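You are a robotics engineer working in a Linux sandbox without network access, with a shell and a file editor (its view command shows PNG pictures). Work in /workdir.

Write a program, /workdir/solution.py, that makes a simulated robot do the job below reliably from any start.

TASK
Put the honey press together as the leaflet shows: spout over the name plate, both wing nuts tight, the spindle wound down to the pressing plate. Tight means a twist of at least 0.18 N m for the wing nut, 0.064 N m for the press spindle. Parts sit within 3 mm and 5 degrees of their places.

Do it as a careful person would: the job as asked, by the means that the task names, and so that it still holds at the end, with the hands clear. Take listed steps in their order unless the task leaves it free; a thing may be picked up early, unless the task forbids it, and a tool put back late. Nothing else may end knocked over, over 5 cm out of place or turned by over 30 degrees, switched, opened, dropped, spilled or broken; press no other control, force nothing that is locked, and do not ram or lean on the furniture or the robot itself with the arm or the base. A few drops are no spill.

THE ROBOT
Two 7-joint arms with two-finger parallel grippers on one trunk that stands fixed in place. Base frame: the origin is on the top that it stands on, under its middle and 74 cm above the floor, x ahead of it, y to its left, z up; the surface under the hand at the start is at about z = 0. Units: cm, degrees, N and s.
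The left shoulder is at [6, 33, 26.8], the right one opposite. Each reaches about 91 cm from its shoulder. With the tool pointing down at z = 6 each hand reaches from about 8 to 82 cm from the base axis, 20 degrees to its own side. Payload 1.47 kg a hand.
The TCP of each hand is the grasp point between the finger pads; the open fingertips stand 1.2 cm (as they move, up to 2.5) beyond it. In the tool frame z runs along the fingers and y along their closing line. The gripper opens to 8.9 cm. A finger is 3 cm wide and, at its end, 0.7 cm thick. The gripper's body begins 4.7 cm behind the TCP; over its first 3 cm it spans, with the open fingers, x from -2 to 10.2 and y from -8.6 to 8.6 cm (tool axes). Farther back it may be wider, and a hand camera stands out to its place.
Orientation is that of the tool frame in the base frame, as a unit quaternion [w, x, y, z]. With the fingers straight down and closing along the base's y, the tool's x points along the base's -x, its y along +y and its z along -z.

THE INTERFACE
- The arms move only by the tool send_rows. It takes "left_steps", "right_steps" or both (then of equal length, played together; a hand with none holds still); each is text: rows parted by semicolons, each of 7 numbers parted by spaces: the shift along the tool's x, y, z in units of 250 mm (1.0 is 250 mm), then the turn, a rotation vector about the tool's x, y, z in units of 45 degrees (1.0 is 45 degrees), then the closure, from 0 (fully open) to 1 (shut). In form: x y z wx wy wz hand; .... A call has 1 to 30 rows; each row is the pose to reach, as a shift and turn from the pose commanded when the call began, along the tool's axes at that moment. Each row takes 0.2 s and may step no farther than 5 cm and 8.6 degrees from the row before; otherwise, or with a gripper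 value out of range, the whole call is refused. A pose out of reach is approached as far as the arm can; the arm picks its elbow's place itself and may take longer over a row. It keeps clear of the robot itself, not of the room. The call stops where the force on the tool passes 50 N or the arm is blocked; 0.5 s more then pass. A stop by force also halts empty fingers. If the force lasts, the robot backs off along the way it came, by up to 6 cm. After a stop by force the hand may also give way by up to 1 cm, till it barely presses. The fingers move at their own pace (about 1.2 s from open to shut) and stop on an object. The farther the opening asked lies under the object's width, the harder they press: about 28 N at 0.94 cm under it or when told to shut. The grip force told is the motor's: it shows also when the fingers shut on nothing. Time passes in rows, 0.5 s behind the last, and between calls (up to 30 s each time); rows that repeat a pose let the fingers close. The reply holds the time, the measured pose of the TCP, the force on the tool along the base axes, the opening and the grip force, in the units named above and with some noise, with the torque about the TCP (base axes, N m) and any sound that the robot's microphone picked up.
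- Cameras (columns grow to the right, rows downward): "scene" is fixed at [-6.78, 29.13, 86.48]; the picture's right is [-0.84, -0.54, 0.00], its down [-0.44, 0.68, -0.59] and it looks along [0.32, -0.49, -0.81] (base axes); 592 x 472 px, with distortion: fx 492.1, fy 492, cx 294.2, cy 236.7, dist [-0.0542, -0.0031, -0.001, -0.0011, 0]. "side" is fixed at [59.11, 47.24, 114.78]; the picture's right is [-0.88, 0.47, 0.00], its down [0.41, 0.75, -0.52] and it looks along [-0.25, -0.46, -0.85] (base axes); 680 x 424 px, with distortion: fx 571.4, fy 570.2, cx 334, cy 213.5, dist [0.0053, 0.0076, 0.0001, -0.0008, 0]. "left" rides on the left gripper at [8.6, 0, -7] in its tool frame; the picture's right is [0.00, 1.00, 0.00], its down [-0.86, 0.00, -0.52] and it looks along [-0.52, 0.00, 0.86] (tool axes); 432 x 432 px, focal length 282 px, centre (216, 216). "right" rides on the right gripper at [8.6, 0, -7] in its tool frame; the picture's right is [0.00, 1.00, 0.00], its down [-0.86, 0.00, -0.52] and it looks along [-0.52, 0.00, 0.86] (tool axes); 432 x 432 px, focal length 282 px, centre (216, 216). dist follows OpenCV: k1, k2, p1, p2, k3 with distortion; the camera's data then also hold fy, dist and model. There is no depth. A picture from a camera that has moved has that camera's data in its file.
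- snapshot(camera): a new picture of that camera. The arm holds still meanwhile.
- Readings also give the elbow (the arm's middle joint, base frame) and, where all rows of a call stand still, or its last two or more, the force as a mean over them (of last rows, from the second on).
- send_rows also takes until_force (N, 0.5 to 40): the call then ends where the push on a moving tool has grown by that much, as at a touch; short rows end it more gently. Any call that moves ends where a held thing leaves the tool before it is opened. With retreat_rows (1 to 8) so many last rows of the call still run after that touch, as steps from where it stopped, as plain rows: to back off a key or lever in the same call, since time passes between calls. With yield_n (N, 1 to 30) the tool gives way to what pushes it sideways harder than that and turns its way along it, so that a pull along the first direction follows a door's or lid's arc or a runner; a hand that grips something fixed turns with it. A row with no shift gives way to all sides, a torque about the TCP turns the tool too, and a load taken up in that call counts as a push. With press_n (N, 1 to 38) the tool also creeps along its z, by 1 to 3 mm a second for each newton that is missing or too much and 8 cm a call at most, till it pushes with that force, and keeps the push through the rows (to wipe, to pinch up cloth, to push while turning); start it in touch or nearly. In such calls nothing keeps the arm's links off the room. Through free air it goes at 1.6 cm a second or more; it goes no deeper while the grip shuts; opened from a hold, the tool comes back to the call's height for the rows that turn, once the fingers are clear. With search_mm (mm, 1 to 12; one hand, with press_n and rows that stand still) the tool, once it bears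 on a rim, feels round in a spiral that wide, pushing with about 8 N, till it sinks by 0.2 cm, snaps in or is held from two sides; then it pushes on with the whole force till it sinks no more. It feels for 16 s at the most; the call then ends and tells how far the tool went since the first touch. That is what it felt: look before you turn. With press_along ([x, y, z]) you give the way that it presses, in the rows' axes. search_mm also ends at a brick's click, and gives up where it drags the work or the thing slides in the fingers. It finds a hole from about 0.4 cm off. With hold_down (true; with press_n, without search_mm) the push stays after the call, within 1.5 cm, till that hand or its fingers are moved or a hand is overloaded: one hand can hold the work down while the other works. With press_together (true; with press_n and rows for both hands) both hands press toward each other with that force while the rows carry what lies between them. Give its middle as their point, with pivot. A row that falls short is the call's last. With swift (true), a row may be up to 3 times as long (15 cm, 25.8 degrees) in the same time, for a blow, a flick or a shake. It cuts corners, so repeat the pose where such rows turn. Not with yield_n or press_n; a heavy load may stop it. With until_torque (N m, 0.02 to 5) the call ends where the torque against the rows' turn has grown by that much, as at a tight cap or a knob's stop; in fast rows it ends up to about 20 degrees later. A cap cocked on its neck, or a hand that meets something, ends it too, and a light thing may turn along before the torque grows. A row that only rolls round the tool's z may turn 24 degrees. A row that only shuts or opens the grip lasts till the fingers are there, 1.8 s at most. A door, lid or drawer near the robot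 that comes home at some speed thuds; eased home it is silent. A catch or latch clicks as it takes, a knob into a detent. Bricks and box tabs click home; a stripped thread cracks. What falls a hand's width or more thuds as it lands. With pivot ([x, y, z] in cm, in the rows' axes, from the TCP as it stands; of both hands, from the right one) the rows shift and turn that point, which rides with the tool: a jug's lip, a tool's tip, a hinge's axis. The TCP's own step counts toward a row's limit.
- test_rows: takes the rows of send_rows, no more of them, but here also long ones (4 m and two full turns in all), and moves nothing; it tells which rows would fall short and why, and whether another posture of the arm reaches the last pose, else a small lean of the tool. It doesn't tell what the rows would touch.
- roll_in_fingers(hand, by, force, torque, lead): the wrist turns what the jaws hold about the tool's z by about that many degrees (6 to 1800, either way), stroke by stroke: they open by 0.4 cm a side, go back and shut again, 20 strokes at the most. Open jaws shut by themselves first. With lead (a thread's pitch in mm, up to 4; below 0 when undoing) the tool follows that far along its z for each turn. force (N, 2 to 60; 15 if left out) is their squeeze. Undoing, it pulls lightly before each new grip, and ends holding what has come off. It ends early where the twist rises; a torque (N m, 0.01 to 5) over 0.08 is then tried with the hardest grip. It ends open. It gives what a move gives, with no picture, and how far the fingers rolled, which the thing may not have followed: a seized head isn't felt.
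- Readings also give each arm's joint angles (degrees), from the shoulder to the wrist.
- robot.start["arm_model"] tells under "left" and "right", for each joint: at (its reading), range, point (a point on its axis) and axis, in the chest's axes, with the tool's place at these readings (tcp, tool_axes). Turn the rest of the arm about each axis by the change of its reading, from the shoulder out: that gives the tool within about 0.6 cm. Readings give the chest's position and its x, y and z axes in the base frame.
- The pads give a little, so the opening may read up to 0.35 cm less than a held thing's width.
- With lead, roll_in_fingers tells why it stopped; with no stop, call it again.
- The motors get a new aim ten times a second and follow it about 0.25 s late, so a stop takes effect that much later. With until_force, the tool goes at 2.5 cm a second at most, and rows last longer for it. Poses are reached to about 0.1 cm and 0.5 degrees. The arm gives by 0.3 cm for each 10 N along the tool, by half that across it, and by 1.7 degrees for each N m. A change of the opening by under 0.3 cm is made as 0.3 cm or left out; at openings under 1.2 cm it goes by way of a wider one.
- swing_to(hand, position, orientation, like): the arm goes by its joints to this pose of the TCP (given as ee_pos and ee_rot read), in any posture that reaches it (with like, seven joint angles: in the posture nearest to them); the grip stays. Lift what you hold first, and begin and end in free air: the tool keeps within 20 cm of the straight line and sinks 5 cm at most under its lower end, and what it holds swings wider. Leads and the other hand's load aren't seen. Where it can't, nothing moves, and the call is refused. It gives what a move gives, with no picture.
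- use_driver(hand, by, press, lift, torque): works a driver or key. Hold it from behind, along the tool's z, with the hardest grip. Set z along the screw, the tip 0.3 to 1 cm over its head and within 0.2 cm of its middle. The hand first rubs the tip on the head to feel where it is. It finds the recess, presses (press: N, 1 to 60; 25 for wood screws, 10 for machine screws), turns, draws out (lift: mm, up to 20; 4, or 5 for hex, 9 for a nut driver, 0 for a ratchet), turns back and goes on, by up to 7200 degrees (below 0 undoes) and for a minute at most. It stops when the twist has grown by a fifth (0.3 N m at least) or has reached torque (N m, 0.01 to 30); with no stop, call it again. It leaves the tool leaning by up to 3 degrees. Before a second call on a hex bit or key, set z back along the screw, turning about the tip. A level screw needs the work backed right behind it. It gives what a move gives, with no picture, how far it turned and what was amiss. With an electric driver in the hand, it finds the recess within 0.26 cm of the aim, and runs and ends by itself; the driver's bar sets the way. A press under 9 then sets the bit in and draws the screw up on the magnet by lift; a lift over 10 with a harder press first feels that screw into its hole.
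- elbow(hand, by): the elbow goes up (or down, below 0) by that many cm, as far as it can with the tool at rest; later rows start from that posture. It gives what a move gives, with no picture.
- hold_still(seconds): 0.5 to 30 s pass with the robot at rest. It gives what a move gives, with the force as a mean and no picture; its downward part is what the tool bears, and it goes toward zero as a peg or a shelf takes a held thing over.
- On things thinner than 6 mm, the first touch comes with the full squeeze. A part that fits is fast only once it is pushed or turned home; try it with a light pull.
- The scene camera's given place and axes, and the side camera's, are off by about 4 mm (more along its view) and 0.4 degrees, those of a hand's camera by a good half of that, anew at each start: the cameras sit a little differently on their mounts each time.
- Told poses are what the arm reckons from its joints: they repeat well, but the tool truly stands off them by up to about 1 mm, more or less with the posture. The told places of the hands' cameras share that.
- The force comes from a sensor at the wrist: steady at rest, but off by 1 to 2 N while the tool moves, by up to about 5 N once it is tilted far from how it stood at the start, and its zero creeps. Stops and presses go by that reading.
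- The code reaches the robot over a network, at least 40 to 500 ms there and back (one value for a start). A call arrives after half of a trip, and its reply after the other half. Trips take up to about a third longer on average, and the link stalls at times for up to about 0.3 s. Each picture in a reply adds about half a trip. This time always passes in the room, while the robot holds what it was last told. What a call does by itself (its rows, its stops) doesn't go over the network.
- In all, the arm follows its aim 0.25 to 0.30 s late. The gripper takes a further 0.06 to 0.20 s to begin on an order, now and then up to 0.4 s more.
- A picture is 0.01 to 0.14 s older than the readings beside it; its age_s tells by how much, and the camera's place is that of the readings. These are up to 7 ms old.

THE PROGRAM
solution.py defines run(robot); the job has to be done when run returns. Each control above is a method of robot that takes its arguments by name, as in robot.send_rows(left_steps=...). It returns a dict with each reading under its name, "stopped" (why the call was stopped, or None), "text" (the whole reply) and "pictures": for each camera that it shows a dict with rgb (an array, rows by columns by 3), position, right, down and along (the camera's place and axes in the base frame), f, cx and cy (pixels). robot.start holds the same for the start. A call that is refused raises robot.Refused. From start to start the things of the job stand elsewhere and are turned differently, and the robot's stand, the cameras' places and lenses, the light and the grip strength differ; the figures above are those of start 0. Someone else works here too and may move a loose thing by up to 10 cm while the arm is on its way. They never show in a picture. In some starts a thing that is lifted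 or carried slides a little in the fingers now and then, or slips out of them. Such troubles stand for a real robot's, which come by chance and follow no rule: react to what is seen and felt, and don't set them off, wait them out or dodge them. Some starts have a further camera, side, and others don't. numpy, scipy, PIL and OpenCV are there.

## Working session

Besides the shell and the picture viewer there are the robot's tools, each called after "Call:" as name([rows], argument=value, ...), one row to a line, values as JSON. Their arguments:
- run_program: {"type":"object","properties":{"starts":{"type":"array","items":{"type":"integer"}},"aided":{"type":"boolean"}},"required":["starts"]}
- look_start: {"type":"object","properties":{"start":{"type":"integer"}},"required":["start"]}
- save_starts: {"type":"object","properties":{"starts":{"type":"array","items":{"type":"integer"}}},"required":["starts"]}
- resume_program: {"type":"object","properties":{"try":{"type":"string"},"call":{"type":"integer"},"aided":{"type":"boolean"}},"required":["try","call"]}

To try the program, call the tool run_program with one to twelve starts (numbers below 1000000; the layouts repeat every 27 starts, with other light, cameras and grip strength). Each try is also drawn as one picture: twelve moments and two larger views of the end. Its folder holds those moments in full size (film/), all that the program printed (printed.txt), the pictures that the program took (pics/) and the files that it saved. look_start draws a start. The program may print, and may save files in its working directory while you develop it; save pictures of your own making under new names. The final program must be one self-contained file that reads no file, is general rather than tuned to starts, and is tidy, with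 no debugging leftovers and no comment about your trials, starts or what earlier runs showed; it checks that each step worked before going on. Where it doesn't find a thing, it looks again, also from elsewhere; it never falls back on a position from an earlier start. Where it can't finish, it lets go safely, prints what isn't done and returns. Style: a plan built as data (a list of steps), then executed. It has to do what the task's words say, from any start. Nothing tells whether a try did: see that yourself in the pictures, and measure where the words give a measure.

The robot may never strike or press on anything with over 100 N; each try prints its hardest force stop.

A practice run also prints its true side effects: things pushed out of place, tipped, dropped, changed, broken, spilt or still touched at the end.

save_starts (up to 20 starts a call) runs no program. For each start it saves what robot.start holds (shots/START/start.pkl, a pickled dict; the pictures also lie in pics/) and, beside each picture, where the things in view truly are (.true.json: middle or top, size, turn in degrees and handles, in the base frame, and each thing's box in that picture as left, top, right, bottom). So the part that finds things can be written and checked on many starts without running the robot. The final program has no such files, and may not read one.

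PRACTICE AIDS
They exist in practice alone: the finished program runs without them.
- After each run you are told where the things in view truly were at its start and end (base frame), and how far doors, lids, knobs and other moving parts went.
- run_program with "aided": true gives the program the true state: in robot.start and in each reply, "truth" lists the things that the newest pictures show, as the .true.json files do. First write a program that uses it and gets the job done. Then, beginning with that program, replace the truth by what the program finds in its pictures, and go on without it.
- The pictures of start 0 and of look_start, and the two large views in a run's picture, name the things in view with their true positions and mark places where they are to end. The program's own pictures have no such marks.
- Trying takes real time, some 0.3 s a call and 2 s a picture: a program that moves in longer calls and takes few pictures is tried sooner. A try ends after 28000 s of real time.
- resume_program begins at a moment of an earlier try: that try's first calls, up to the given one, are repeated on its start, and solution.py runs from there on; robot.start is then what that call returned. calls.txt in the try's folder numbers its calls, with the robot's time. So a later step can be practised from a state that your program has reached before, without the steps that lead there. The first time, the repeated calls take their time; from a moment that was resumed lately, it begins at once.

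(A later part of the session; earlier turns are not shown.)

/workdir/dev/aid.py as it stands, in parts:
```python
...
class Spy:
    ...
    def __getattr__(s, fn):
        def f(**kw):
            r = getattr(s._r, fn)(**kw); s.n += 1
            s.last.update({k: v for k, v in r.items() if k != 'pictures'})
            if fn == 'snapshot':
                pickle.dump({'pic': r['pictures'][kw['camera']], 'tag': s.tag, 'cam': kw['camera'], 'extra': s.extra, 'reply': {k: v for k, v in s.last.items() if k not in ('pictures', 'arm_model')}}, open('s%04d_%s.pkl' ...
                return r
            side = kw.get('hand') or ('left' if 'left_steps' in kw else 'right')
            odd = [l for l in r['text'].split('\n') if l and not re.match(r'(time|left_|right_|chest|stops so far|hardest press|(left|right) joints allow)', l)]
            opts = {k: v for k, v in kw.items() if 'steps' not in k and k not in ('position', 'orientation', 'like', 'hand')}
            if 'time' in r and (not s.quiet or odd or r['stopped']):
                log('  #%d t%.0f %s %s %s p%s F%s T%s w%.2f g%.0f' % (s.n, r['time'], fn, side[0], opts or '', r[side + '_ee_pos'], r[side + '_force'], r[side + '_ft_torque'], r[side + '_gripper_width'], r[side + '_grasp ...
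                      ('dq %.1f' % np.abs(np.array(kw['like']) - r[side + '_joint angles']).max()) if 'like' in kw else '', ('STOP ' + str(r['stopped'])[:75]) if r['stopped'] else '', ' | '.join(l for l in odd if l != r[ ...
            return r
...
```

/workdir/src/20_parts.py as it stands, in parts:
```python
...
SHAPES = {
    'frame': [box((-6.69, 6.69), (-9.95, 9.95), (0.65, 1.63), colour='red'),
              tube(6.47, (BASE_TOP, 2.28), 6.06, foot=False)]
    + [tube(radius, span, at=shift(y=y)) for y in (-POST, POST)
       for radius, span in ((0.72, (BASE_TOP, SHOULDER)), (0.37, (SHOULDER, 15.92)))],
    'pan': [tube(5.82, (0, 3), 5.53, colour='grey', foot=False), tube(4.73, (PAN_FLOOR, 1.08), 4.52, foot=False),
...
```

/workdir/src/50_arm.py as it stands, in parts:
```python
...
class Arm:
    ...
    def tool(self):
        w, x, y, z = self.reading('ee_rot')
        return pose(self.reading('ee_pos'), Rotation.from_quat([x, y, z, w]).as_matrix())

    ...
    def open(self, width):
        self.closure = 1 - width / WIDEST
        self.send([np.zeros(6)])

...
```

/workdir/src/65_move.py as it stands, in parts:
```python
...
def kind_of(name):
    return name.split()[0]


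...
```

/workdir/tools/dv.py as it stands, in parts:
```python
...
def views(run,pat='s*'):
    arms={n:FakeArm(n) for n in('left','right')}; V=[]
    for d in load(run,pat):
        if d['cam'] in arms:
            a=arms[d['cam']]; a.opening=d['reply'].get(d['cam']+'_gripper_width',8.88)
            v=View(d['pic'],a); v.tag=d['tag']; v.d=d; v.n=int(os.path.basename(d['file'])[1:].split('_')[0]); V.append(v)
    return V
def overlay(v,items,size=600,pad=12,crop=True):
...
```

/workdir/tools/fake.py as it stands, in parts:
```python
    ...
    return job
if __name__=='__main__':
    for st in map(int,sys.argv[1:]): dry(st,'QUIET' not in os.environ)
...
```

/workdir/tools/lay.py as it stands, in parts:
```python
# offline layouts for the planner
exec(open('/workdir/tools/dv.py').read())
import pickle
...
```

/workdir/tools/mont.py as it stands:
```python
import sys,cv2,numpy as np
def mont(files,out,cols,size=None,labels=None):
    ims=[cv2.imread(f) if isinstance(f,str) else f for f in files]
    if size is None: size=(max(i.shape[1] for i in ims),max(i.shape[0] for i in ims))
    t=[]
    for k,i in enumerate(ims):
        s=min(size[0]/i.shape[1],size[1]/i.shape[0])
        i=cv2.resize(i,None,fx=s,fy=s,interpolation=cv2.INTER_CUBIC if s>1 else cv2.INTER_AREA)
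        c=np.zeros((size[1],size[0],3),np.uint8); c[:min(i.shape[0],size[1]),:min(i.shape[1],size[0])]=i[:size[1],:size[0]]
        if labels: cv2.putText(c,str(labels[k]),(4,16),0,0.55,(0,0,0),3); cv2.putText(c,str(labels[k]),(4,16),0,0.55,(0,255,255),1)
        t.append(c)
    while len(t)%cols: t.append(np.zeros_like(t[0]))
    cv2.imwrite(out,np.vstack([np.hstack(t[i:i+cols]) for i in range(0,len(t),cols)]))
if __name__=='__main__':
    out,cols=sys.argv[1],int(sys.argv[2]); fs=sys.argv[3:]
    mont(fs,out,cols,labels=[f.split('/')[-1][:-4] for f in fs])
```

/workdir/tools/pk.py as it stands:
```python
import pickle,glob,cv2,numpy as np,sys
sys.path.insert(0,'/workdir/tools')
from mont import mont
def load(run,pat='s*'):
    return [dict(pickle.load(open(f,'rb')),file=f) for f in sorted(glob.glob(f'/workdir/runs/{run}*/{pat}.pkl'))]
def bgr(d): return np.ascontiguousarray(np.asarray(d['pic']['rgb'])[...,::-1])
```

View /workdir/runs/014_start1/film.png

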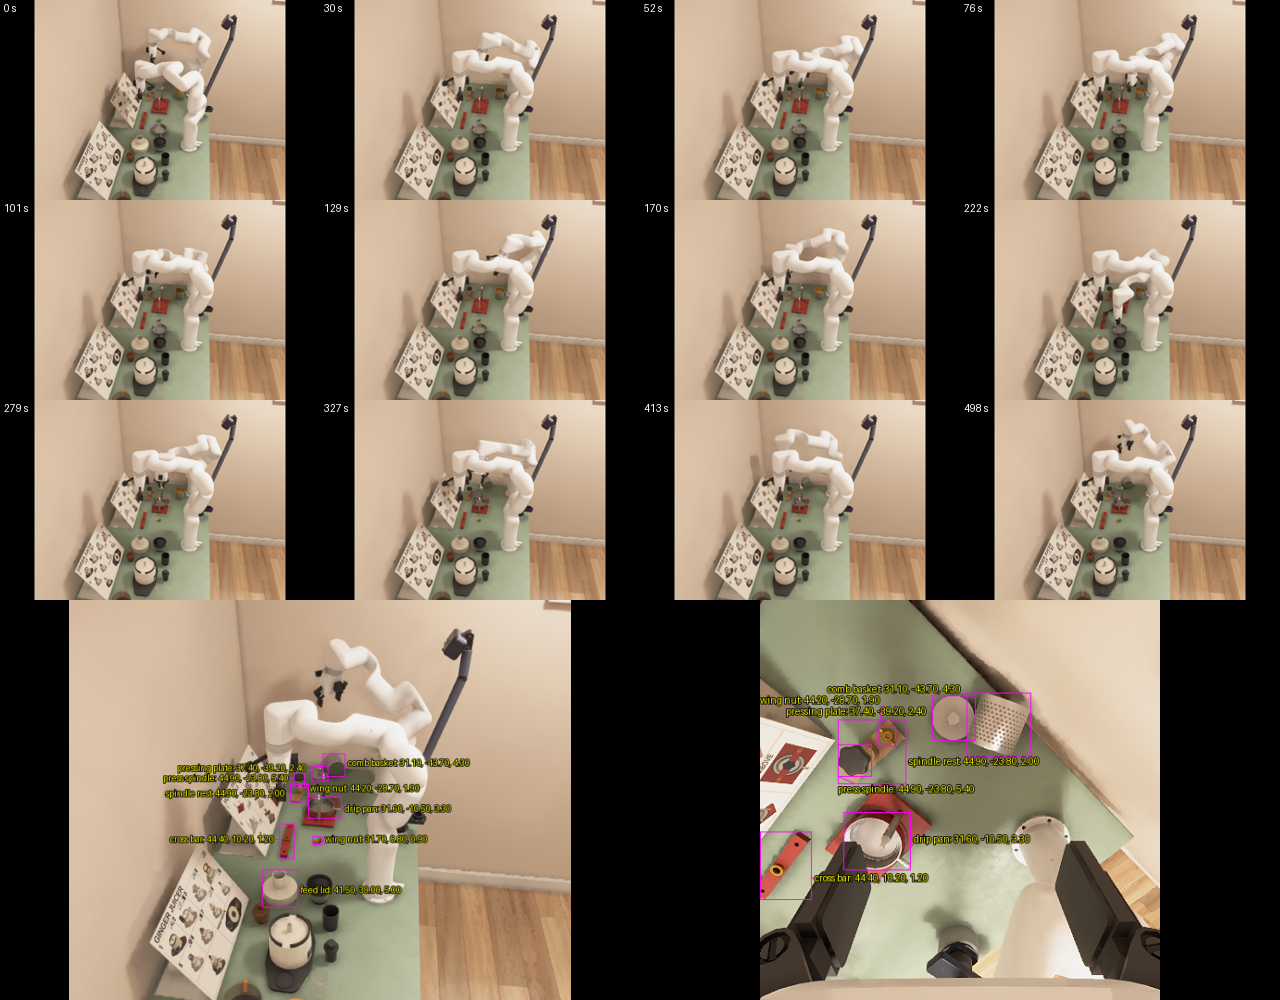

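```bash
cd /workdir && sed -i "s/('STOP ' + str(r\['stopped'\])\[:75\]) if r\['stopped'\] else '', ' | '.join(l for l in odd if l != r\['stopped'\]))/('STOP ' + str(r['stopped'])[:75]) if r['stopped'] else '', ' | '.join(l for l in odd if l != r['stopped']), ('q%s' % r[side + '_joint angles']) if odd or fn == 'swing_to' else '')/" dev/aid.py && grep -n -E "leant|left the tool|sound|thud|heard" runs/014_start*/log.txt | cut -c1-330; grep -h -o -E "g[0-9]+ (dq [0-9.]+)? .*[a-z].*" runs/014_start*/log.txt | sed -E 's/^g[0-9]+ +(dq [0-9.]+)? *//; s/[0-9.]+/N/g' | sort | uniq -c | sort -rn | head -30
```

```text
runs/014_start1/log.txt:236:  #200 t301 send_rows r  p[21.19, -28.38, 29.18] F[0.3, -0.3, -0.2] T[0.07, 0.05, 0.0] w0.00 g19  STOP stopped in row 11 (right hand): the held thing left the tool; the commanded the right upper arm leant on something, up to 9 N | heard: thud
runs/014_start1/log.txt:237:!! take: the right arm was stopped: stopped in row 11 (right hand): the held thing left the tool; the commanded pose is now the measured one
runs/014_start11/log.txt:124:  #115 t163 send_rows r  p[21.77, 7.64, 15.07] F[-0.5, -0.2, -0.3] T[0.03, -0.07, 0.03] w0.00 g23  STOP stopped in row 6 (right hand): the held thing left the tool; the commanded  
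runs/014_start11/log.txt:125:!! take: the right arm was stopped: stopped in row 6 (right hand): the held thing left the tool; the commanded pose is now the measured one
runs/014_start11/log.txt:188:  #168 t241 send_rows r  p[21.9, 7.71, 12.1] F[0.1, -0.1, -0.3] T[0.01, 0.02, -0.01] w0.00 g21  STOP stopped in row 5 (right hand): the held thing left the tool; the commanded  
runs/014_start11/log.txt:189:!! take: the right arm was stopped: stopped in row 5 (right hand): the held thing left the tool; the commanded pose is now the measured one
runs/014_start8/log.txt:155:  #141 t241 send_rows r  p[26.43, 18.85, 24.25] F[-0.8, 0.9, -0.6] T[-0.14, -0.1, 0.01] w0.00 g22  STOP stopped in row 11 (right hand): the held thing left the tool; the commanded heard: thud
runs/014_start8/log.txt:156:!! take: the right arm was stopped: stopped in row 11 (right hand): the held thing left the tool; the commanded pose is now the measured one
runs/014_start8/log.txt:331:  #280 t461 send_rows r  p[25.91, 18.23, 24.48] F[-0.8, 0.5, -0.4] T[-0.06, -0.12, 0.0] w0.00 g21  STOP stopped in row 1 (right hand): the held thing left the tool; the commanded  
runs/014_start8/log.txt:332:!!!! put_down: the right arm was stopped: stopped in row 1 (right hand): the held thing left the tool; the commanded pose is now the measured one
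runs/014_start8/log.txt:333:!!! clear_hands: the right arm was stopped: stopped in row 1 (right hand): the held thing left the tool; the commanded pose is now the measured one
runs/014_start8/log.txt:334:!! recover: the right arm was stopped: stopped in row 1 (right hand): the held thing left the tool; the commanded pose is now the measured one
     24 STOP stopped in row N (right hand): the force on the tool changed by as much as 
     11 STOP stopped in row N (right hand): the force on the tool changed by as much as  
      4 STOP stopped in row N (right hand): the torque grew by the amount asked; the co 
      3 STOP stopped in row N (right hand): the held thing left the tool; the commanded  
      1 the right tool went since the first touch: [N, -N, -N]
      1 the right tool went since the first touch: [-N, -N, -N]
      1 STOP stopped in row N (right hand): the held thing left the tool; the commanded the right upper arm leant on something, up to N N | heard: thud
      1 STOP stopped in row N (right hand): the held thing left the tool; the commanded heard: thud
      1 STOP stopped in row N (left hand): the force on the tool changed by as much as w 
      1 STOP stopped in row N (left hand): the force on the tool changed by as much as  
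```

```bash
cd /workdir && sed -n 1,60p runs/014_start1/log.txt | grep -v "^  #" | cut -c1-200; sed -n 60,215p runs/014_start1/log.txt | grep -v "^  #" | cut -c1-200; sed -n 195,202p runs/014_start1/calls.txt | cut -c1-300
```

```text
>>> survey []
>>>>> calibrate []
    mount [-0.16 -0.07 -0.3  -0.03  0.1   0.05]
    found frame [ 33.06 -10.59  -0.32] h0.0 l0.2
    found leaflet [60.95  0.04 -0.01] h0.2 l0.1
    found rest [ 44.99 -23.87  -0.18] h82.3 l0.2
    found basket [ 17.57 -26.32  -0.11] h-0.0 l0.3
    found pan [29.96 20.22 -0.12] h109.5 l0.0
    found plate [ 36.55 -39.25  -0.09] h0.0 l0.1
    found bar [44.48 10.13 -0.26] h92.0 l0.2
    found spindle [ 44.92 -23.76   0.54] h52.7 l0.9
    found nut 1 [ 44.32 -28.85   0.59] h170.5 l0.3
    found nut 2 [ 44.33 -28.85   0.59] h170.4 l0.6
    corner [ 72.4 -48. ] clutter [(array([56.2, 47.3]), 4.7), (array([61. , 47.3]), 4.7), (array([39.8, 42.9]), 3.6), (array([ 3.4, 20.9]), 3.1)]
>> name_plate []
>>> inspect ['nut 1']
!!! inspect: the nut is no longer where it was
!! inspect: the nut is no longer where it was
>> recover []
>>> clear_hands []
>>>> survey []
    found frame [ 33.12 -10.61  -0.24] h-0.0 l0.2
    found leaflet [61.05  0.02 -0.01] h0.2 l0.1
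    found rest [ 45.   -23.89  -0.06] h82.5 l0.1
    found basket [ 17.68 -26.29  -0.04] h0.0 l0.0
    found pan [30.01 20.33 -0.06] h110.4 l0.1
    found plate [ 36.55 -39.26  -0.02] h0.0 l0.0
    found bar [44.53 10.14 -0.12] h92.2 l0.1
    found spindle [ 44.98 -23.74   0.63] h53.0 l0.9
    found nut 1 [ 44.38 -28.85   0.53] h172.2 l0.2
    found nut 2 [ 44.38 -28.85   0.53] h168.3 l0.3
    corner [ 72.4 -48. ] clutter [(array([40.2, 38.1]), 4.7), (array([67.8, 46.9]), 4.5), (array([56.2, 47.3]), 4.5), (array([40.2, 42.9]), 3.7), (array([46.2, 38.5]), 3.3), (array([62.6, 45.3]), 3.0)
>>> inspect ['nut 1']
    inspected nut 1 [ 44.25 -28.82   0.52] h-7.5 l0.7 err[ 0.05 -0.12 -0.28] dh0.5
!! choose: there is no room to take the nut
>> make_room ['nut 1']
>>> take ['nut 1']
!!!! choose: there is no room to take the nut
!!! take: there is no room to take the nut
!! make_room: there is no room to take the nut
>>> inspect ['nut 2']
    inspected nut 2 [ 44.27 -28.82   0.53] h172.1 l0.5 err[ 0.07 -0.12 -0.27] dh0.1
!! choose: there is no room to take the nut
>> make_room ['nut 2']
>>> take ['nut 2']
!!!! choose: there is no room to take the nut
!!! take: there is no room to take the nut
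!! make_room: there is no room to take the nut
>>> inspect ['spindle']
    inspected spindle [ 44.81 -23.88   0.45] h-7.9 l1.1 err[-0.09 -0.08 -0.35] dh-89.9
    chose spindle right tilt 1 w4.6 q [-40. -21.  45. 119.  15.  78.   7.]
>> take ['pan']
    chose pan right tilt 0 w0.4 q [-67. -27. 116.  96.  25.  73.  25.]
    refit pan [30.02 20.35 -0.18] h109.9 l0.2 sup 0.52 n244 d[ 0.01 -0.01 -0.12 -0.22  0.09 -0.55] err[ 0.13 -0.13 -0.18] dh0.9
    refit pan [29.93 20.39 -0.34] h109.9 l0.2 sup 0.53 n325 d[ 0.06  0.07 -0.16 -0.01  0.06  0.  ] err[ 0.04 -0.1  -0.34] dh0.9
    in hand pan [29.97 20.26 20.15] h110.1 l0.7 sup 0.46 n208 d[-0.01 -0.    0.1  -0.44 -0.14 -0.25] err[ 0.05 -0.03 -0.35] dh0.1
>> line_up [180]
    in hand pan [ 33.22 -10.56  20.37] h-179.9 l0.5 sup 0.47 n211 d[ 0.01  0.01 -0.02 -0.18  0.08  0.08] err[ 0.02 -0.06 -0.33] dh0.1
    refit press [ 33.05 -10.6   -0.13] h-0.3 l0.1 sup 0.45 n337 d[-0.06  0.01 -0.13 -0.03  0.05 -0.26] err[ 0.05 -0.1  -0.13] dh-0.3
    in hand pan [ 33.03 -10.61   2.66] h179.7 l0.3 sup 0.56 n214 d[-0.   -0.01  0.03  0.2   0.03 -0.  ] err[ 0.03 -0.08 -0.34] dh0.7
    refit press [ 33.05 -10.58  -0.16] h-0.1 l0.0 sup 0.56 n189 d[-0.01  0.02 -0.16 -0.03 -0.    0.14] err[ 0.05 -0.08 -0.16] dh-0.1
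>> insert [180, False]
>> let_go []
>> check ['pan']
195 293.2 s send_rows
196 294.0 s send_rows
197 295.9 s send_rows
198 297.3 s send_rows
199 298.4 s hold_still
200 301.4 s send_rows
201 302.5 s hold_still
202 303.9 s send_rows
```

```bash
cd /workdir && sed -n 104,126p runs/014_start11/log.txt | cut -c1-170; echo ...; sed -n 166,189p runs/014_start11/log.txt | cut -c1-170 | tail -22; echo ...; grep -n -A22 "take \['pan'\]" runs/014_start11/log.txt | tail -24 | cut -c1-170
```

```text
  #98 t137 send_rows r  p[45.27, -11.09, 21.43] F[0.0, -0.1, -0.1] T[0.02, 0.0, 0.0] w8.88 g0   
    chose spindle right tilt 1 w4.6 q [-58. -26.  72. 109.  26.  81. -54.]
>> take ['pan']
    chose pan right tilt 15 w0.4 q [-23. -19.  89. 112.   7.  77. -60.]
  #99 t141 send_rows r  p[45.26, -11.05, 21.42] F[0.1, 0.1, -0.3] T[-0.01, 0.03, 0.0] w2.60 g0   
  #100 t143 swing_to r  p[21.71, 7.97, 24.56] F[0.3, -0.4, -0.1] T[0.07, 0.03, 0.0] w2.60 g0 dq 1.3  
  #101 t144 send_rows r  p[21.71, 7.97, 24.56] F[0.0, -0.2, -0.2] T[0.02, 0.01, 0.0] w2.60 g0   
  #102 t144 hold_still r {'seconds': 0.5} p[21.71, 7.96, 24.56] F[-0.1, -0.3, 0.0] T[0.04, -0.01, 0.01] w2.60 g0   
    refit pan [26.35 11.07 -0.12] h-175.3 l0.1 sup 0.60 n271 d[-0.02  0.04  0.01  0.    0.02  1.91] err[ 0.06 -0.06 -0.12] dh-0.3
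  #104 t152 send_rows r {'until_force': 6} p[21.87, 7.7, 6.79] F[-0.2, 0.2, -0.2] T[-0.03, -0.04, 0.01] w2.60 g0   
  #105 t154 hold_still r {'seconds': 0.5} p[21.88, 7.68, 6.76] F[-0.1, 0.0, -0.1] T[0.01, -0.02, 0.0] w2.60 g0   
    refit pan [26.34 11.05 -0.1 ] h-174.6 l0.1 sup 0.55 n346 d[ 0.01  0.03  0.02 -0.02 -0.03  0.67] err[ 0.05 -0.08 -0.1 ] dh0.4
  #107 t154 send_rows r {'until_force': 6} p[21.89, 7.69, 6.76] F[0.1, 0.0, -0.2] T[0.0, 0.01, 0.01] w2.60 g0   
  #108 t155 send_rows r  p[21.88, 7.7, 6.89] F[-0.1, -0.1, -0.2] T[0.02, -0.02, 0.0] w2.60 g0   
  #109 t156 send_rows r  p[21.84, 7.67, 6.71] F[-0.1, 0.1, -0.2] T[-0.01, -0.02, 0.0] w2.60 g0   
  #110 t157 send_rows r  p[21.84, 7.71, 6.81] F[0.0, -0.1, -0.1] T[0.03, -0.01, 0.01] w2.60 g0   
  #111 t158 send_rows r  p[21.9, 7.64, 6.8] F[-0.1, -0.1, -0.3] T[0.01, -0.02, 0.02] w2.60 g0   
  #112 t159 send_rows r {'until_force': 6} p[21.89, 7.59, 4.08] F[-0.1, -0.4, 0.0] T[0.06, -0.02, 0.02] w2.60 g0   
  #113 t161 send_rows r  p[21.88, 7.56, 4.04] F[-0.3, -0.3, -0.2] T[-0.03, 0.09, 0.01] w0.44 g27   
  #114 t162 hold_still r {'seconds': 0.5} p[21.89, 7.57, 4.04] F[-0.3, -0.2, -0.4] T[-0.06, 0.08, 0.0] w0.44 g27   
  #115 t163 send_rows r  p[21.77, 7.64, 15.07] F[-0.5, -0.2, -0.3] T[0.03, -0.07, 0.03] w0.00 g23  STOP stopped in row 6 (right hand): the held thing left the tool; the c
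!! take: the right arm was stopped: stopped in row 6 (right hand): the held thing left the tool; the commanded pose is now the measured one
>> recover []
...
    found nut 2 [21.78 -4.77  0.71] h-66.5 l89.7
    corner [ 72.4 -48. ] clutter [(array([67.8, 47.3]), 4.4), (array([55.8, 46.9]), 4.3), (array([39.8, 39.7]), 4.1), (array([ 4.6, 44.1]), 3.7), (array([41. , 43.7]), 3.
>> take ['pan']
    chose pan right tilt 15 w0.4 q [-24. -19.  91. 111.   7.  78. -56.]
  #152 t218 send_rows r  p[25.96, -34.01, 42.19] F[0.1, 0.0, 0.1] T[0.01, 0.02, 0.01] w2.65 g0   
  #153 t221 swing_to r  p[21.96, 7.73, 24.58] F[0.1, -0.2, -0.1] T[0.05, 0.0, 0.01] w2.65 g0 dq 1.1  
  #154 t222 send_rows r  p[21.91, 7.78, 24.52] F[0.0, -0.1, 0.0] T[0.01, 0.0, 0.01] w2.65 g0   
  #155 t223 hold_still r {'seconds': 0.5} p[21.93, 7.77, 24.52] F[0.0, -0.2, -0.2] T[0.03, -0.01, 0.01] w2.65 g0   
    refit pan [26.82 10.51 -0.1 ] h177.9 l0.1 sup 0.59 n271 d[-0.05  0.06 -0.03 -0.06 -0.02 -0.85] err[ 0.02 -0.13 -0.1 ] dh-0.1
  #157 t230 send_rows r {'until_force': 6} p[21.88, 7.7, 6.84] F[0.2, -0.4, -0.3] T[0.04, 0.03, 0.01] w2.65 g0   
  #158 t231 hold_still r {'seconds': 0.5} p[21.88, 7.69, 6.87] F[-0.2, 0.3, -0.1] T[-0.04, -0.03, 0.01] w2.65 g0   
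    refit pan [26.82 10.53 -0.09] h178.7 l0.2 sup 0.56 n335 d[ 0.   -0.02  0.01 -0.01 -0.02  0.76] err[ 0.02 -0.12 -0.09] dh0.7
  #160 t232 send_rows r {'until_force': 6} p[21.96, 7.77, 6.75] F[0.1, -0.1, 0.4] T[0.04, 0.02, 0.0] w2.65 g0   
  #161 t233 send_rows r  p[22.03, 7.59, 6.73] F[0.2, -0.2, -0.1] T[0.02, 0.03, 0.0] w2.65 g0   
  #162 t234 send_rows r  p[22.0, 7.76, 6.85] F[0.2, 0.2, 0.0] T[-0.02, 0.02, -0.01] w2.65 g0   
  #163 t235 send_rows r  p[21.99, 7.76, 6.85] F[0.0, -0.3, 0.0] T[0.05, -0.01, 0.01] w2.65 g0   
  #164 t236 send_rows r  p[21.98, 7.64, 6.72] F[-0.1, -0.3, -0.1] T[0.03, -0.02, 0.01] w2.65 g0   
  #165 t237 send_rows r {'until_force': 6} p[22.01, 7.68, 4.1] F[0.2, -0.1, 0.1] T[0.02, 0.03, 0.0] w2.65 g0   
  #166 t238 send_rows r  p[21.87, 7.68, 4.09] F[-0.1, -0.4, -0.2] T[-0.01, 0.1, 0.01] w0.39 g26   
  #167 t240 hold_still r {'seconds': 0.5} p[21.88, 7.68, 4.09] F[-0.4, -0.2, 0.0] T[-0.04, 0.1, 0.0] w0.39 g26   
  #168 t241 send_rows r  p[21.9, 7.71, 12.1] F[0.1, -0.1, -0.3] T[0.01, 0.02, -0.01] w0.00 g21  STOP stopped in row 5 (right hand): the held thing left the tool; the comm
!! take: the right arm was stopped: stopped in row 5 (right hand): the held thing left the tool; the commanded pose is now the measured one
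...
--
234:>> take ['pan']
235-    chose pan right tilt 15 w0.4 q [-27. -20.  92. 110.   9.  79. -52.]
236-  #205 t296 send_rows r  p[27.75, -29.24, 42.06] F[0.0, 0.2, 0.4] T[0.0, 0.02, 0.0] w2.65 g0   
237-  #206 t299 swing_to r  p[21.77, 7.79, 24.59] F[0.0, 0.0, 0.1] T[0.02, 0.0, 0.02] w2.65 g0 dq 0.8  
238-  #207 t299 send_rows r  p[21.78, 7.77, 24.58] F[0.0, -0.1, 0.1] T[0.02, 0.01, 0.0] w2.65 g0   
239-  #208 t300 hold_still r {'seconds': 0.5} p[21.78, 7.77, 24.58] F[-0.4, 0.0, 0.0] T[0.01, -0.06, 0.02] w2.65 g0   
240-    refit pan [26.89 10.05 -0.1 ] h172.8 l0.1 sup 0.61 n271 d[-0.02  0.03 -0.05 -0.05 -0.04  0.1 ] err[-0.   -0.07 -0.1 ] dh-0.2
241-  #210 t308 send_rows r {'until_force': 6} p[21.75, 7.75, 6.7] F[0.0, -0.3, 0.3] T[0.06, 0.01, 0.01] w2.65 g0   
242-  #211 t309 hold_still r {'seconds': 0.5} p[21.74, 7.76, 6.69] F[-0.1, 0.0, 0.1] T[0.0, -0.02, 0.0] w2.65 g0   
243-    refit pan [26.92 10.04 -0.08] h173.6 l0.2 sup 0.56 n334 d[-0.04  0.    0.02 -0.12 -0.    0.81] err[ 0.03 -0.08 -0.08] dh0.6
244-  #213 t310 send_rows r {'until_force': 6} p[21.77, 7.72, 6.82] F[-0.1, 0.1, 0.0] T[-0.01, -0.01, 0.0] w2.65 g0   
245-  #214 t311 send_rows r  p[21.9, 7.58, 6.84] F[0.1, 0.2, 0.1] T[-0.03, 0.02, 0.0] w2.65 g0   
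246-  #215 t312 send_rows r  p[21.89, 7.63, 6.79] F[0.1, 0.3, 0.3] T[-0.04, 0.0, 0.0] w2.65 g0   
247-  #216 t313 send_rows r  p[21.85, 7.63, 6.77] F[-0.3, 0.0, 0.1] T[-0.01, -0.04, 0.01] w2.65 g0   
248-  #217 t313 send_rows r  p[21.88, 7.7, 6.88] F[0.2, 0.3, 0.0] T[-0.04, 0.03, -0.01] w2.65 g0   
249-  #218 t315 send_rows r {'until_force': 6} p[21.82, 7.63, 4.1] F[-0.1, 0.2, 0.1] T[-0.02, -0.02, 0.01] w2.65 g0   
250-  #219 t316 send_rows r  p[21.8, 7.62, 4.08] F[-0.1, 0.0, 0.2] T[0.01, 0.09, 0.01] w0.44 g26   
251-  #220 t318 hold_still r {'seconds': 0.5} p[21.8, 7.62, 4.08] F[-0.6, 0.2, 0.3] T[-0.01, 0.03, 0.02] w0.44 g26   
252-  #221 t320 send_rows r  p[21.71, 7.64, 24.62] F[-0.1, 0.2, -1.7] T[-0.06, 0.07, 0.0] w0.44 g26   
253-  #222 t322 hold_still r {'seconds': 0.5} p[21.7, 7.65, 24.59] F[-0.5, 0.1, -1.6] T[-0.04, 0.01, 0.01] w0.44 g26   
254-    in hand pan [27.06  9.4  20.37] h168.0 l2.4 sup 0.37 n249 d[-0.04  0.01  0.01  1.76 -2.79  5.23] err[ 0.1  -0.14 -0.23] dh2.0
255-  #224 t324 send_rows r  p[28.16, -13.49, 24.63] F[-0.2, 0.0, -1.6] T[-0.04, 0.05, 0.0] w0.44 g27   
256-  #225 t325 send_rows r  p[28.16, -13.49, 24.58] F[0.0, 0.1, -1.8] T[-0.06, 0.07, 0.0] w0.44 g26   
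```

```bash
cd /workdir && sed -n 138,156p runs/014_start8/log.txt | cut -c1-170; echo ...; sed -n 200,345p runs/014_start8/log.txt | cut -c1-190 | grep -v "hold_still" | tail -105
```

```text
  #124 t212 send_rows r  p[45.37, -18.62, 22.44] F[-0.6, 0.5, -0.3] T[-0.08, -0.1, -0.01] w2.55 g0   
  #125 t216 send_rows r  p[26.28, 18.62, 24.03] F[-1.3, 0.4, 0.3] T[-0.05, -0.19, 0.01] w2.55 g0   
  #126 t217 send_rows r  p[26.44, 18.71, 24.36] F[-0.8, 0.5, 0.1] T[-0.09, -0.12, -0.01] w2.55 g0   
  #127 t218 send_rows r  p[26.47, 18.7, 24.25] F[-0.6, 0.5, -0.2] T[-0.09, -0.09, 0.0] w2.55 g0   
  #128 t219 hold_still r {'seconds': 0.5} p[26.45, 18.7, 24.25] F[-0.6, 0.5, -0.4] T[-0.09, -0.09, 0.0] w2.55 g0   
    refit pan [31.67 16.76 -0.  ] h-22.5 l0.1 sup 0.59 n246 d[ 0.01 -0.04  0.01 -0.02 -0.05 -2.42] err[-0.03 -0.08 -0.  ] dh-1.5
  #130 t227 send_rows r {'until_force': 6} p[26.45, 18.86, 6.6] F[-0.5, 0.6, -0.2] T[-0.09, -0.08, 0.0] w2.55 g0   
  #131 t228 hold_still r {'seconds': 0.5} p[26.47, 18.86, 6.63] F[-0.5, 0.6, -0.1] T[-0.09, -0.07, 0.0] w2.55 g0   
    refit pan [31.67 16.72  0.04] h-22.5 l0.1 sup 0.56 n309 d[ 0.01 -0.04  0.05 -0.07 -0.15 -0.  ] err[-0.03 -0.11  0.04] dh-1.5
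  #133 t229 send_rows r {'until_force': 6} p[26.49, 18.87, 6.72] F[-0.4, 0.4, -0.1] T[-0.05, -0.06, 0.01] w2.55 g0   
  #134 t230 send_rows r  p[26.49, 18.89, 6.72] F[-0.5, 0.3, -0.1] T[-0.03, -0.08, -0.01] w2.55 g0   
  #135 t231 send_rows r  p[26.48, 18.88, 6.63] F[-0.6, 0.2, 0.0] T[-0.03, -0.09, 0.0] w2.55 g0   
  #136 t232 send_rows r  p[26.47, 18.88, 6.74] F[-0.8, 0.6, 0.1] T[-0.09, -0.11, 0.01] w2.55 g0   
  #137 t233 send_rows r  p[26.48, 18.87, 6.61] F[-0.7, 0.6, 0.3] T[-0.09, -0.1, 0.0] w2.55 g0   
  #138 t235 send_rows r {'until_force': 6} p[26.51, 18.86, 3.93] F[-0.7, 0.6, 0.0] T[-0.08, -0.1, 0.02] w2.55 g0   
  #139 t236 send_rows r  p[26.51, 18.86, 3.94] F[-0.7, 0.5, 0.1] T[-0.06, -0.09, -0.02] w0.38 g27   
  #140 t238 hold_still r {'seconds': 0.5} p[26.51, 18.86, 3.94] F[-0.7, 0.4, 0.1] T[-0.05, -0.09, -0.02] w0.38 g26   
  #141 t241 send_rows r  p[26.43, 18.85, 24.25] F[-0.8, 0.9, -0.6] T[-0.14, -0.1, 0.01] w0.00 g22  STOP stopped in row 11 (right hand): the held thing left the tool; the 
!! take: the right arm was stopped: stopped in row 11 (right hand): the held thing left the tool; the commanded pose is now the measured one
...
    in hand pan [ 32.99 -10.66  19.91] h-179.4 l0.3 sup 0.37 n238 d[ 0.06 -0.03  0.47  0.54  0.84 -0.95] err[-0.01 -0.21  0.21] dh-1.4
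    refit press [ 32.91 -10.51   0.01] h-0.0 l0.1 sup 0.45 n337 d[ 0.01 -0.    0.01 -0.06  0.11  0.02] err[-0.09 -0.01  0.01] dh-0.0
  #202 t341 send_rows r {'until_force': 6} p[38.53, -10.51, 8.06] F[-0.6, 0.5, -1.6] T[-0.08, -0.19, 0.01] w0.38 g26   
  #203 t342 send_rows r  p[38.52, -10.52, 7.16] F[-0.4, 0.6, -2.1] T[-0.09, -0.17, 0.02] w0.38 g26   
  #204 t343 send_rows r  p[38.6, -10.53, 7.19] F[-0.6, 0.7, -2.6] T[-0.11, -0.18, 0.01] w0.38 g26   
  #205 t344 send_rows r  p[38.56, -10.51, 7.14] F[-0.3, 0.6, -2.0] T[-0.09, -0.16, 0.02] w0.38 g26   
  #206 t344 send_rows r  p[38.44, -10.51, 7.05] F[-0.4, 0.7, -2.0] T[-0.09, -0.16, 0.01] w0.38 g27   
    in hand pan [ 32.91 -10.6    2.75] h-179.3 l2.3 sup 0.38 n261 d[ 0.06  0.05 -0.13  1.91 -1.18 -0.77] err[ 0.01 -0.33  0.25] dh-0.3
    refit press [ 32.93 -10.44   0.06] h-0.1 l0.1 sup 0.58 n172 d[ 0.02  0.07  0.06 -0.08 -0.01 -0.09] err[-0.07  0.06  0.06] dh-0.1
  #209 t347 send_rows r  p[38.65, -10.35, 7.04] F[-0.4, 1.0, -1.5] T[-0.11, -0.18, 0.02] w0.38 g26   
  #210 t348 send_rows r  p[38.62, -10.39, 7.05] F[-0.7, 0.6, -1.8] T[-0.08, -0.21, 0.02] w0.38 g26   
  #211 t349 send_rows r  p[38.62, -10.31, 7.04] F[-0.7, 0.3, -1.5] T[-0.06, -0.15, 0.02] w0.38 g26   
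  #212 t350 send_rows r  p[38.66, -10.33, 7.02] F[-0.4, 0.8, -1.8] T[-0.12, -0.16, 0.01] w0.38 g26   
    in hand pan [ 32.95 -10.48   2.92] h-179.8 l0.5 sup 0.38 n250 d[ 0.03  0.   -0.11  0.49  0.21 -0.5 ] err[-0.05 -0.38  0.22] dh0.2
    refit press [ 32.92 -10.46   0.02] h0.1 l0.0 sup 0.59 n166 d[-0.01 -0.02  0.02 -0.03  0.    0.19] err[-0.08  0.04  0.02] dh0.1
>> insert [180, False]
  #215 t353 send_rows r {'until_force': 4} p[38.64, -10.51, 6.37] F[-0.7, 0.5, -1.3] T[-0.12, -0.19, 0.04] w0.38 g26  STOP stopped in row 7 (right hand): the force on the tool changed by as 
  #216 t355 send_rows r {'until_force': 8} p[38.74, -10.44, 7.0] F[-0.5, 0.5, -1.6] T[-0.07, -0.17, 0.0] w0.38 g26   
  #217 t356 send_rows r  p[38.62, -10.32, 7.03] F[-0.9, 0.6, -1.4] T[-0.08, -0.25, 0.01] w0.38 g26   
>> line_up [180]
    in hand pan [ 32.89 -10.41   2.91] h179.8 l0.3 sup 0.39 n247 d[-0.02  0.    0.08 -0.72 -0.42  0.32] err[-0.01 -0.31  0.11] dh-0.2
    refit press [ 32.92 -10.46   0.02] h0.1 l0.0 sup 0.59 n168 d[ 0.    0.    0.02 -0.02  0.01  0.02] err[-0.08  0.04  0.02] dh0.1
  #220 t358 send_rows r  p[38.63, -10.33, 6.98] F[-0.7, 0.6, -1.7] T[-0.07, -0.21, 0.01] w0.38 g26   
  #221 t359 send_rows r  p[38.64, -10.36, 6.95] F[-0.7, 0.9, -1.3] T[-0.13, -0.22, 0.01] w0.38 g27   
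  #222 t360 send_rows r  p[38.64, -10.35, 6.97] F[-0.6, 0.8, -1.5] T[-0.12, -0.21, 0.0] w0.38 g26   
  #223 t361 send_rows r  p[38.62, -10.26, 6.96] F[-0.8, 0.7, -1.3] T[-0.09, -0.22, 0.01] w0.38 g25   
    in hand pan [ 32.95 -10.51   2.88] h-179.1 l1.1 sup 0.35 n249 d[ 0.07  0.01 -0.15  0.78 -0.35 -1.05] err[-0.05 -0.51  0.28] dh0.9
    refit press [ 32.92 -10.45   0.02] h0.1 l0.0 sup 0.58 n165 d[-0.    0.    0.02 -0.05  0.01  0.06] err[-0.08  0.05  0.02] dh0.1
  #226 t363 send_rows r  p[38.75, -10.28, 6.8] F[-0.2, 1.2, -1.9] T[-0.17, -0.12, 0.02] w0.38 g26   
  #227 t364 send_rows r  p[38.61, -10.26, 6.88] F[-0.5, 0.8, -1.7] T[-0.11, -0.18, 0.02] w0.38 g26   
  #228 t365 send_rows r  p[38.64, -10.27, 6.77] F[-0.6, 0.9, -1.6] T[-0.13, -0.2, 0.02] w0.38 g26   
  #229 t366 send_rows r  p[38.66, -10.28, 6.82] F[-0.5, 0.8, -1.8] T[-0.13, -0.17, 0.02] w0.38 g26   
    in hand pan [ 32.92 -10.47   2.82] h-179.8 l0.2 sup 0.36 n249 d[-0.01 -0.   -0.    0.06  0.18  0.07] err[ 0.02 -0.45  0.22] dh1.2
    refit press [ 32.89 -10.46   0.05] h0.3 l0.0 sup 0.58 n165 d[-0.02 -0.01  0.05 -0.04  0.01  0.16] err[-0.11  0.04  0.05] dh0.3
>> insert [180, True]
  #232 t369 send_rows r {'until_force': 4} p[38.68, -10.28, 6.69] F[-0.8, 0.8, -1.7] T[-0.13, -0.18, 0.03] w0.38 g26  STOP stopped in row 4 (right hand): the force on the tool changed by as 
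  #233 t386 send_rows r {'search_mm': 4, 'press_n': 4.1, 'press_along': [-0.01531847566384057, -0.06470997179226964, 0.9977865322071549]} p[38.97, -10.28, 6.33] F[-4.2, 0.6, 4.3] T[-0.03, -0
  #234 t387 send_rows r {'until_force': 4} p[38.97, -10.32, 6.33] F[-3.5, 0.7, 1.4] T[-0.13, -0.08, 0.0] w0.38 g26  STOP stopped in row 3 (right hand): the force on the tool changed by as mu
  #235 t389 send_rows r {'until_force': 8} p[39.11, -10.35, 6.75] F[-0.5, 0.9, -1.8] T[-0.12, -0.17, 0.02] w0.38 g26   
  #236 t390 send_rows r  p[38.65, -10.27, 6.77] F[-0.7, 0.5, -1.8] T[-0.08, -0.2, 0.01] w0.38 g26   
>> line_up [180]
    in hand pan [ 32.91 -10.41   2.83] h179.6 l1.1 sup 0.37 n240 d[-0.03 -0.01  0.03 -0.62  0.41  0.54] err[ 0.01 -0.38  0.23] dh0.6
    refit press [ 32.91 -10.43   0.04] h0.3 l0.0 sup 0.58 n165 d[ 0.02  0.03  0.04 -0.05  0.01 -0.02] err[-0.09  0.07  0.04] dh0.3
  #239 t392 send_rows r  p[38.67, -10.25, 6.88] F[-0.5, 0.7, -1.9] T[-0.11, -0.18, 0.01] w0.38 g26   
  #240 t393 send_rows r  p[38.64, -10.29, 6.91] F[-0.6, 0.9, -2.0] T[-0.13, -0.2, 0.02] w0.38 g27   
  #241 t394 send_rows r  p[38.53, -10.28, 6.85] F[-0.4, 0.7, -1.9] T[-0.1, -0.16, 0.02] w0.38 g26   
  #242 t395 send_rows r  p[38.7, -10.26, 6.83] F[-0.3, 0.8, -1.6] T[-0.12, -0.15, 0.01] w0.38 g26   
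    in hand pan [ 32.96 -10.4    2.84] h-179.9 l0.3 sup 0.38 n242 d[-0.01 -0.    0.04 -0.01 -0.1   0.11] err[-0.04 -0.4   0.24] dh0.1
    refit press [ 32.91 -10.44   0.04] h0.2 l0.0 sup 0.59 n165 d[-0.01 -0.01  0.04 -0.04  0.01 -0.1 ] err[-0.09  0.06  0.04] dh0.2
  #245 t397 send_rows r  p[38.68, -10.37, 6.84] F[-1.0, 0.8, -1.4] T[-0.12, -0.26, 0.02] w0.38 g26   
  #246 t398 send_rows r  p[38.53, -10.29, 6.9] F[-0.7, 1.3, -1.3] T[-0.18, -0.22, 0.03] w0.38 g26   
  #247 t399 send_rows r  p[38.69, -10.24, 6.98] F[-0.7, 0.9, -1.7] T[-0.12, -0.2, 0.01] w0.38 g26   
  #248 t400 send_rows r  p[38.58, -10.37, 6.83] F[-0.5, 0.6, -1.2] T[-0.08, -0.18, 0.02] w0.38 g26   
    in hand pan [ 32.84 -10.4    2.74] h179.7 l0.8 sup 0.38 n248 d[-0.02  0.    0.08 -0.14 -0.26  0.3 ] err[-0.06 -0.3   0.14] dh-0.3
    refit press [ 32.91 -10.45   0.01] h0.1 l0.0 sup 0.60 n165 d[ 0.01 -0.01  0.01 -0.02  0.   -0.05] err[-0.09  0.05  0.01] dh0.1
  #251 t402 send_rows r  p[38.67, -10.27, 6.99] F[-0.7, 1.0, -1.5] T[-0.14, -0.2, 0.01] w0.38 g26   
  #252 t403 send_rows r  p[38.57, -10.42, 6.94] F[-0.9, 0.8, -1.3] T[-0.12, -0.24, 0.02] w0.38 g26   
  #253 t404 send_rows r  p[38.7, -10.28, 6.95] F[-0.7, 0.6, -1.6] T[-0.08, -0.22, 0.02] w0.38 g26   
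  #254 t405 send_rows r  p[38.54, -10.34, 6.97] F[-0.8, 0.9, -1.4] T[-0.14, -0.22, 0.02] w0.38 g26   
    in hand pan [ 32.86 -10.48   2.82] h-179.6 l0.6 sup 0.36 n251 d[ 0.03  0.   -0.09  0.41  0.04 -0.47] err[-0.04 -0.38  0.22] dh0.4
    refit press [ 32.9  -10.45   0.02] h0.1 l0.0 sup 0.60 n165 d[-0.02 -0.    0.02 -0.02 -0.   -0.05] err[-0.1   0.05  0.02] dh0.1
  #257 t407 send_rows r  p[38.66, -10.29, 6.92] F[-0.9, 0.6, -1.3] T[-0.08, -0.22, 0.02] w0.38 g26   
  #258 t408 send_rows r  p[38.67, -10.28, 6.84] F[-0.6, 0.7, -1.5] T[-0.1, -0.19, 0.01] w0.38 g26   
  #259 t409 send_rows r  p[38.58, -10.31, 6.89] F[-0.8, 0.8, -1.5] T[-0.11, -0.22, 0.01] w0.38 g26   
  #260 t410 send_rows r  p[38.71, -10.31, 6.86] F[-0.9, 1.0, -1.6] T[-0.15, -0.25, 0.02] w0.38 g26   
    in hand pan [ 32.97 -10.4    2.8 ] h179.5 l0.5 sup 0.38 n244 d[-0.02 -0.    0.02 -0.02  0.3   0.3 ] err[-0.03 -0.4   0.2 ] dh-0.5
    refit press [ 32.92 -10.44   0.01] h0.1 l0.1 sup 0.59 n166 d[ 0.02  0.01  0.01 -0.06  0.01 -0.03] err[-0.08  0.06  0.01] dh0.1
  #263 t412 send_rows r  p[38.58, -10.33, 6.92] F[-0.7, 0.7, -1.9] T[-0.1, -0.2, 0.01] w0.38 g27   
  #264 t413 send_rows r  p[38.72, -10.33, 6.87] F[-0.6, 0.9, -1.7] T[-0.12, -0.19, 0.02] w0.38 g26   
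  #265 t414 send_rows r  p[38.59, -10.33, 6.91] F[-0.2, 0.8, -1.3] T[-0.11, -0.15, 0.03] w0.38 g27   
  #266 t415 send_rows r  p[38.62, -10.35, 6.87] F[-0.5, 0.7, -1.7] T[-0.09, -0.17, 0.02] w0.38 g26   
>> insert [180, True]
  #267 t417 send_rows r {'until_force': 4} p[38.63, -10.42, 6.43] F[-1.0, 0.3, -1.1] T[-0.11, -0.21, 0.05] w0.38 g26  STOP stopped in row 6 (right hand): the force on the tool changed by as 
  #268 t434 send_rows r {'search_mm': 4, 'press_n': 4.3, 'press_along': [-0.006370338200314411, -0.05931839582755857, 0.998218786993943]} p[38.26, -10.41, 6.29] F[-1.2, 1.1, 0.6] T[-0.06, -0
  #269 t436 send_rows r {'until_force': 4} p[38.26, -10.43, 6.3] F[-1.0, 0.5, -1.7] T[-0.07, -0.26, 0.02] w0.38 g27  STOP stopped in row 3 (right hand): the force on the tool changed by as m
  #270 t437 send_rows r {'until_force': 8} p[38.33, -10.45, 6.86] F[-0.9, 0.7, -2.0] T[-0.1, -0.23, 0.01] w0.38 g26   
  #271 t438 send_rows r  p[38.62, -10.32, 6.88] F[-0.9, 0.7, -1.7] T[-0.11, -0.23, 0.01] w0.38 g26   
>> recover []
>>> clear_hands []
>>>> put_down []
  #273 t442 send_rows r  p[38.62, -10.38, 24.52] F[-0.6, 0.8, -1.6] T[-0.11, -0.19, 0.02] w0.38 g26   
  #274 t446 swing_to r  p[25.96, 18.33, 24.46] F[-0.8, 0.4, -1.4] T[-0.01, -0.03, 0.01] w0.45 g26 dq 1.8  
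  #275 t447 send_rows r  p[25.96, 18.3, 24.46] F[-0.8, 0.4, -1.7] T[-0.03, -0.03, 0.01] w0.45 g27   
  #276 t455 send_rows r {'until_force': 6} p[25.81, 18.3, 5.11] F[-1.3, 1.0, -0.3] T[-0.15, -0.07, -0.01] w0.38 g26   
  #277 t457 send_rows r {'until_force': 3} p[25.82, 18.32, 5.08] F[-0.7, 0.9, 0.3] T[-0.12, -0.06, 0.02] w0.38 g26  STOP stopped in row 4 (right hand): the force on the tool changed by as mu
!!!! put_down: the pan does not reach the table
!!! clear_hands: the pan does not reach the table
!! recover: the pan does not reach the table
>> recover []
>>> clear_hands []
>>>> put_down []
  #279 t460 send_rows r  p[25.92, 18.22, 24.56] F[-0.8, 0.7, -0.5] T[-0.09, -0.11, -0.01] w0.00 g8   
  #280 t461 send_rows r  p[25.91, 18.23, 24.48] F[-0.8, 0.5, -0.4] T[-0.06, -0.12, 0.0] w0.00 g21  STOP stopped in row 1 (right hand): the held thing left the tool; the commanded  
!!!! put_down: the right arm was stopped: stopped in row 1 (right hand): the held thing left the tool; the commanded pose is now the measured one
!!! clear_hands: the right arm was stopped: stopped in row 1 (right hand): the held thing left the tool; the commanded pose is now the measured one
!! recover: the right arm was stopped: stopped in row 1 (right hand): the held thing left the tool; the commanded pose is now the measured one
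>> recover []
>>> clear_hands []
  #282 t464 send_rows r  p[25.91, 18.23, 24.48] F[-0.8, 0.5, -0.4] T[-0.07, -0.12, 0.0] w2.59 g0   
  #284 t466 send_rows l  p[39.06, 38.82, 47.75] F[-0.1, 0.1, -0.1] T[-0.02, -0.04, 0.0] w8.89 g0   
>>>> survey []
  #285 t468 send_rows r  p[25.91, 18.23, 24.47] F[-0.8, 0.6, -0.5] T[-0.07, -0.12, 0.0] w8.86 g0   
  #286 t472 swing_to r  p[35.46, -30.04, 42.28] F[-0.6, 0.8, 0.1] T[-0.09, -0.09, 0.01] w8.86 g0 dq 2.5  
  #287 t473 send_rows r  p[35.48, -30.02, 42.17] F[-0.6, 0.6, -0.2] T[-0.06, -0.1, 0.0] w8.86 g0   
  #288 t474 send_rows r  p[35.48, -30.02, 42.16] F[-0.5, 0.6, -0.3] T[-0.07, -0.07, 0.01] w8.86 g0   
```

```bash
cd /workdir && sed -n 186,200p runs/014_start8/log.txt | cut -c1-190; cat > tmp/v.py <<'EOF'
exec(open('/workdir/tools/dv.py').read())
def show(run,ns,out='tmp/m.png',size=432,cols=3,over=True):
    ims=[]
    for n in ns:
        v=views(run,'s%04d*'%n)[0]; e=v.d['extra']; v.arm.mount=e['mount']; items=[]
        if over:
            if e['held']: items.append((SHAPES[kind_of(e['held'])],v.tool@e['load']))
            items+=[(SHAPES[kind_of(k)],T) for k,T in e['poses'].items() if k!=e['held'] and k!='leaflet']
        im=overlay(v,items,size,crop=False); cv2.putText(im,str(n),(5,20),0,.6,(255,255,255),2); ims.append(im)
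    while len(ims)%cols: ims.append(0*ims[0])
    cv2.imwrite(out,np.vstack([np.hstack(ims[i:i+cols]) for i in range(0,len(ims),cols)]))
if __name__=='__main__':
    show(sys.argv[1],[int(a) for a in sys.argv[2:] if a!='-'],over='-' not in sys.argv)
EOF
cp tmp/v.py tools/show.py; ls runs/014_start8/*.pkl | sed -n 20,36p
```

```text
  #173 t285 send_rows r  p[25.92, -33.96, 42.24] F[-0.2, 0.3, -1.0] T[-0.05, -0.06, -0.01] w8.89 g0   
  #174 t286 send_rows r  p[26.03, -34.07, 42.28] F[-0.4, 0.4, -0.6] T[-0.07, -0.05, -0.01] w8.89 g0   
  #175 t287 send_rows r  p[26.05, -33.95, 42.18] F[-0.5, 0.5, -0.4] T[-0.08, -0.08, -0.01] w8.89 g0   
  #176 t288 hold_still r {'seconds': 0.5} p[26.05, -33.96, 42.18] F[-0.5, 0.6, -0.2] T[-0.08, -0.07, -0.01] w8.89 g0   
    found frame [ 32.9  -10.51   0.01] h-0.1 l0.1
    found leaflet [ 61.39 -10.35   0.04] h-1.1 l0.5
    found rest [ 44.9  -12.91  -0.  ] h85.5 l0.1
    found basket [ 38.35 -33.18  -0.  ] h0.0 l0.0
    found pan [31.32 16.37 -0.  ] h-19.0 l0.0
    found plate [16.5  -8.8   0.04] h-0.0 l0.0
    found bar [20.07  4.09  0.07] h175.3 l0.0
    found spindle [ 44.42 -24.63   0.37] h173.0 l68.5
    found nut 1 [45.45  1.26  0.88] h176.0 l90.3
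    found nut 2 [ 23.99 -27.88   0.14] h179.4 l0.8
    corner [ 72.8 -48. ] clutter [(array([67.8, 47.3]), 4.4), (array([39.4, 40.5]), 3.9), (array([55.4, 46.5]), 3.9), (array([42.2, 37.7]), 3.5), (array([47. , 39.3]), 3.1), (array([41. , 44
runs/014_start8/s0122_inspect.pkl
runs/014_start8/s0129_take.pkl
runs/014_start8/s0132_take.pkl
runs/014_start8/s0152_survey.pkl
runs/014_start8/s0157_survey.pkl
runs/014_start8/s0162_survey.pkl
runs/014_start8/s0167_survey.pkl
runs/014_start8/s0172_survey.pkl
runs/014_start8/s0177_survey.pkl
runs/014_start8/s0182_take.pkl
runs/014_start8/s0185_take.pkl
runs/014_start8/s0196_take.pkl
runs/014_start8/s0201_line_up.pkl
runs/014_start8/s0208_line_up.pkl
runs/014_start8/s0214_line_up.pkl
runs/014_start8/s0219_line_up.pkl
runs/014_start8/s0225_line_up.pkl
```

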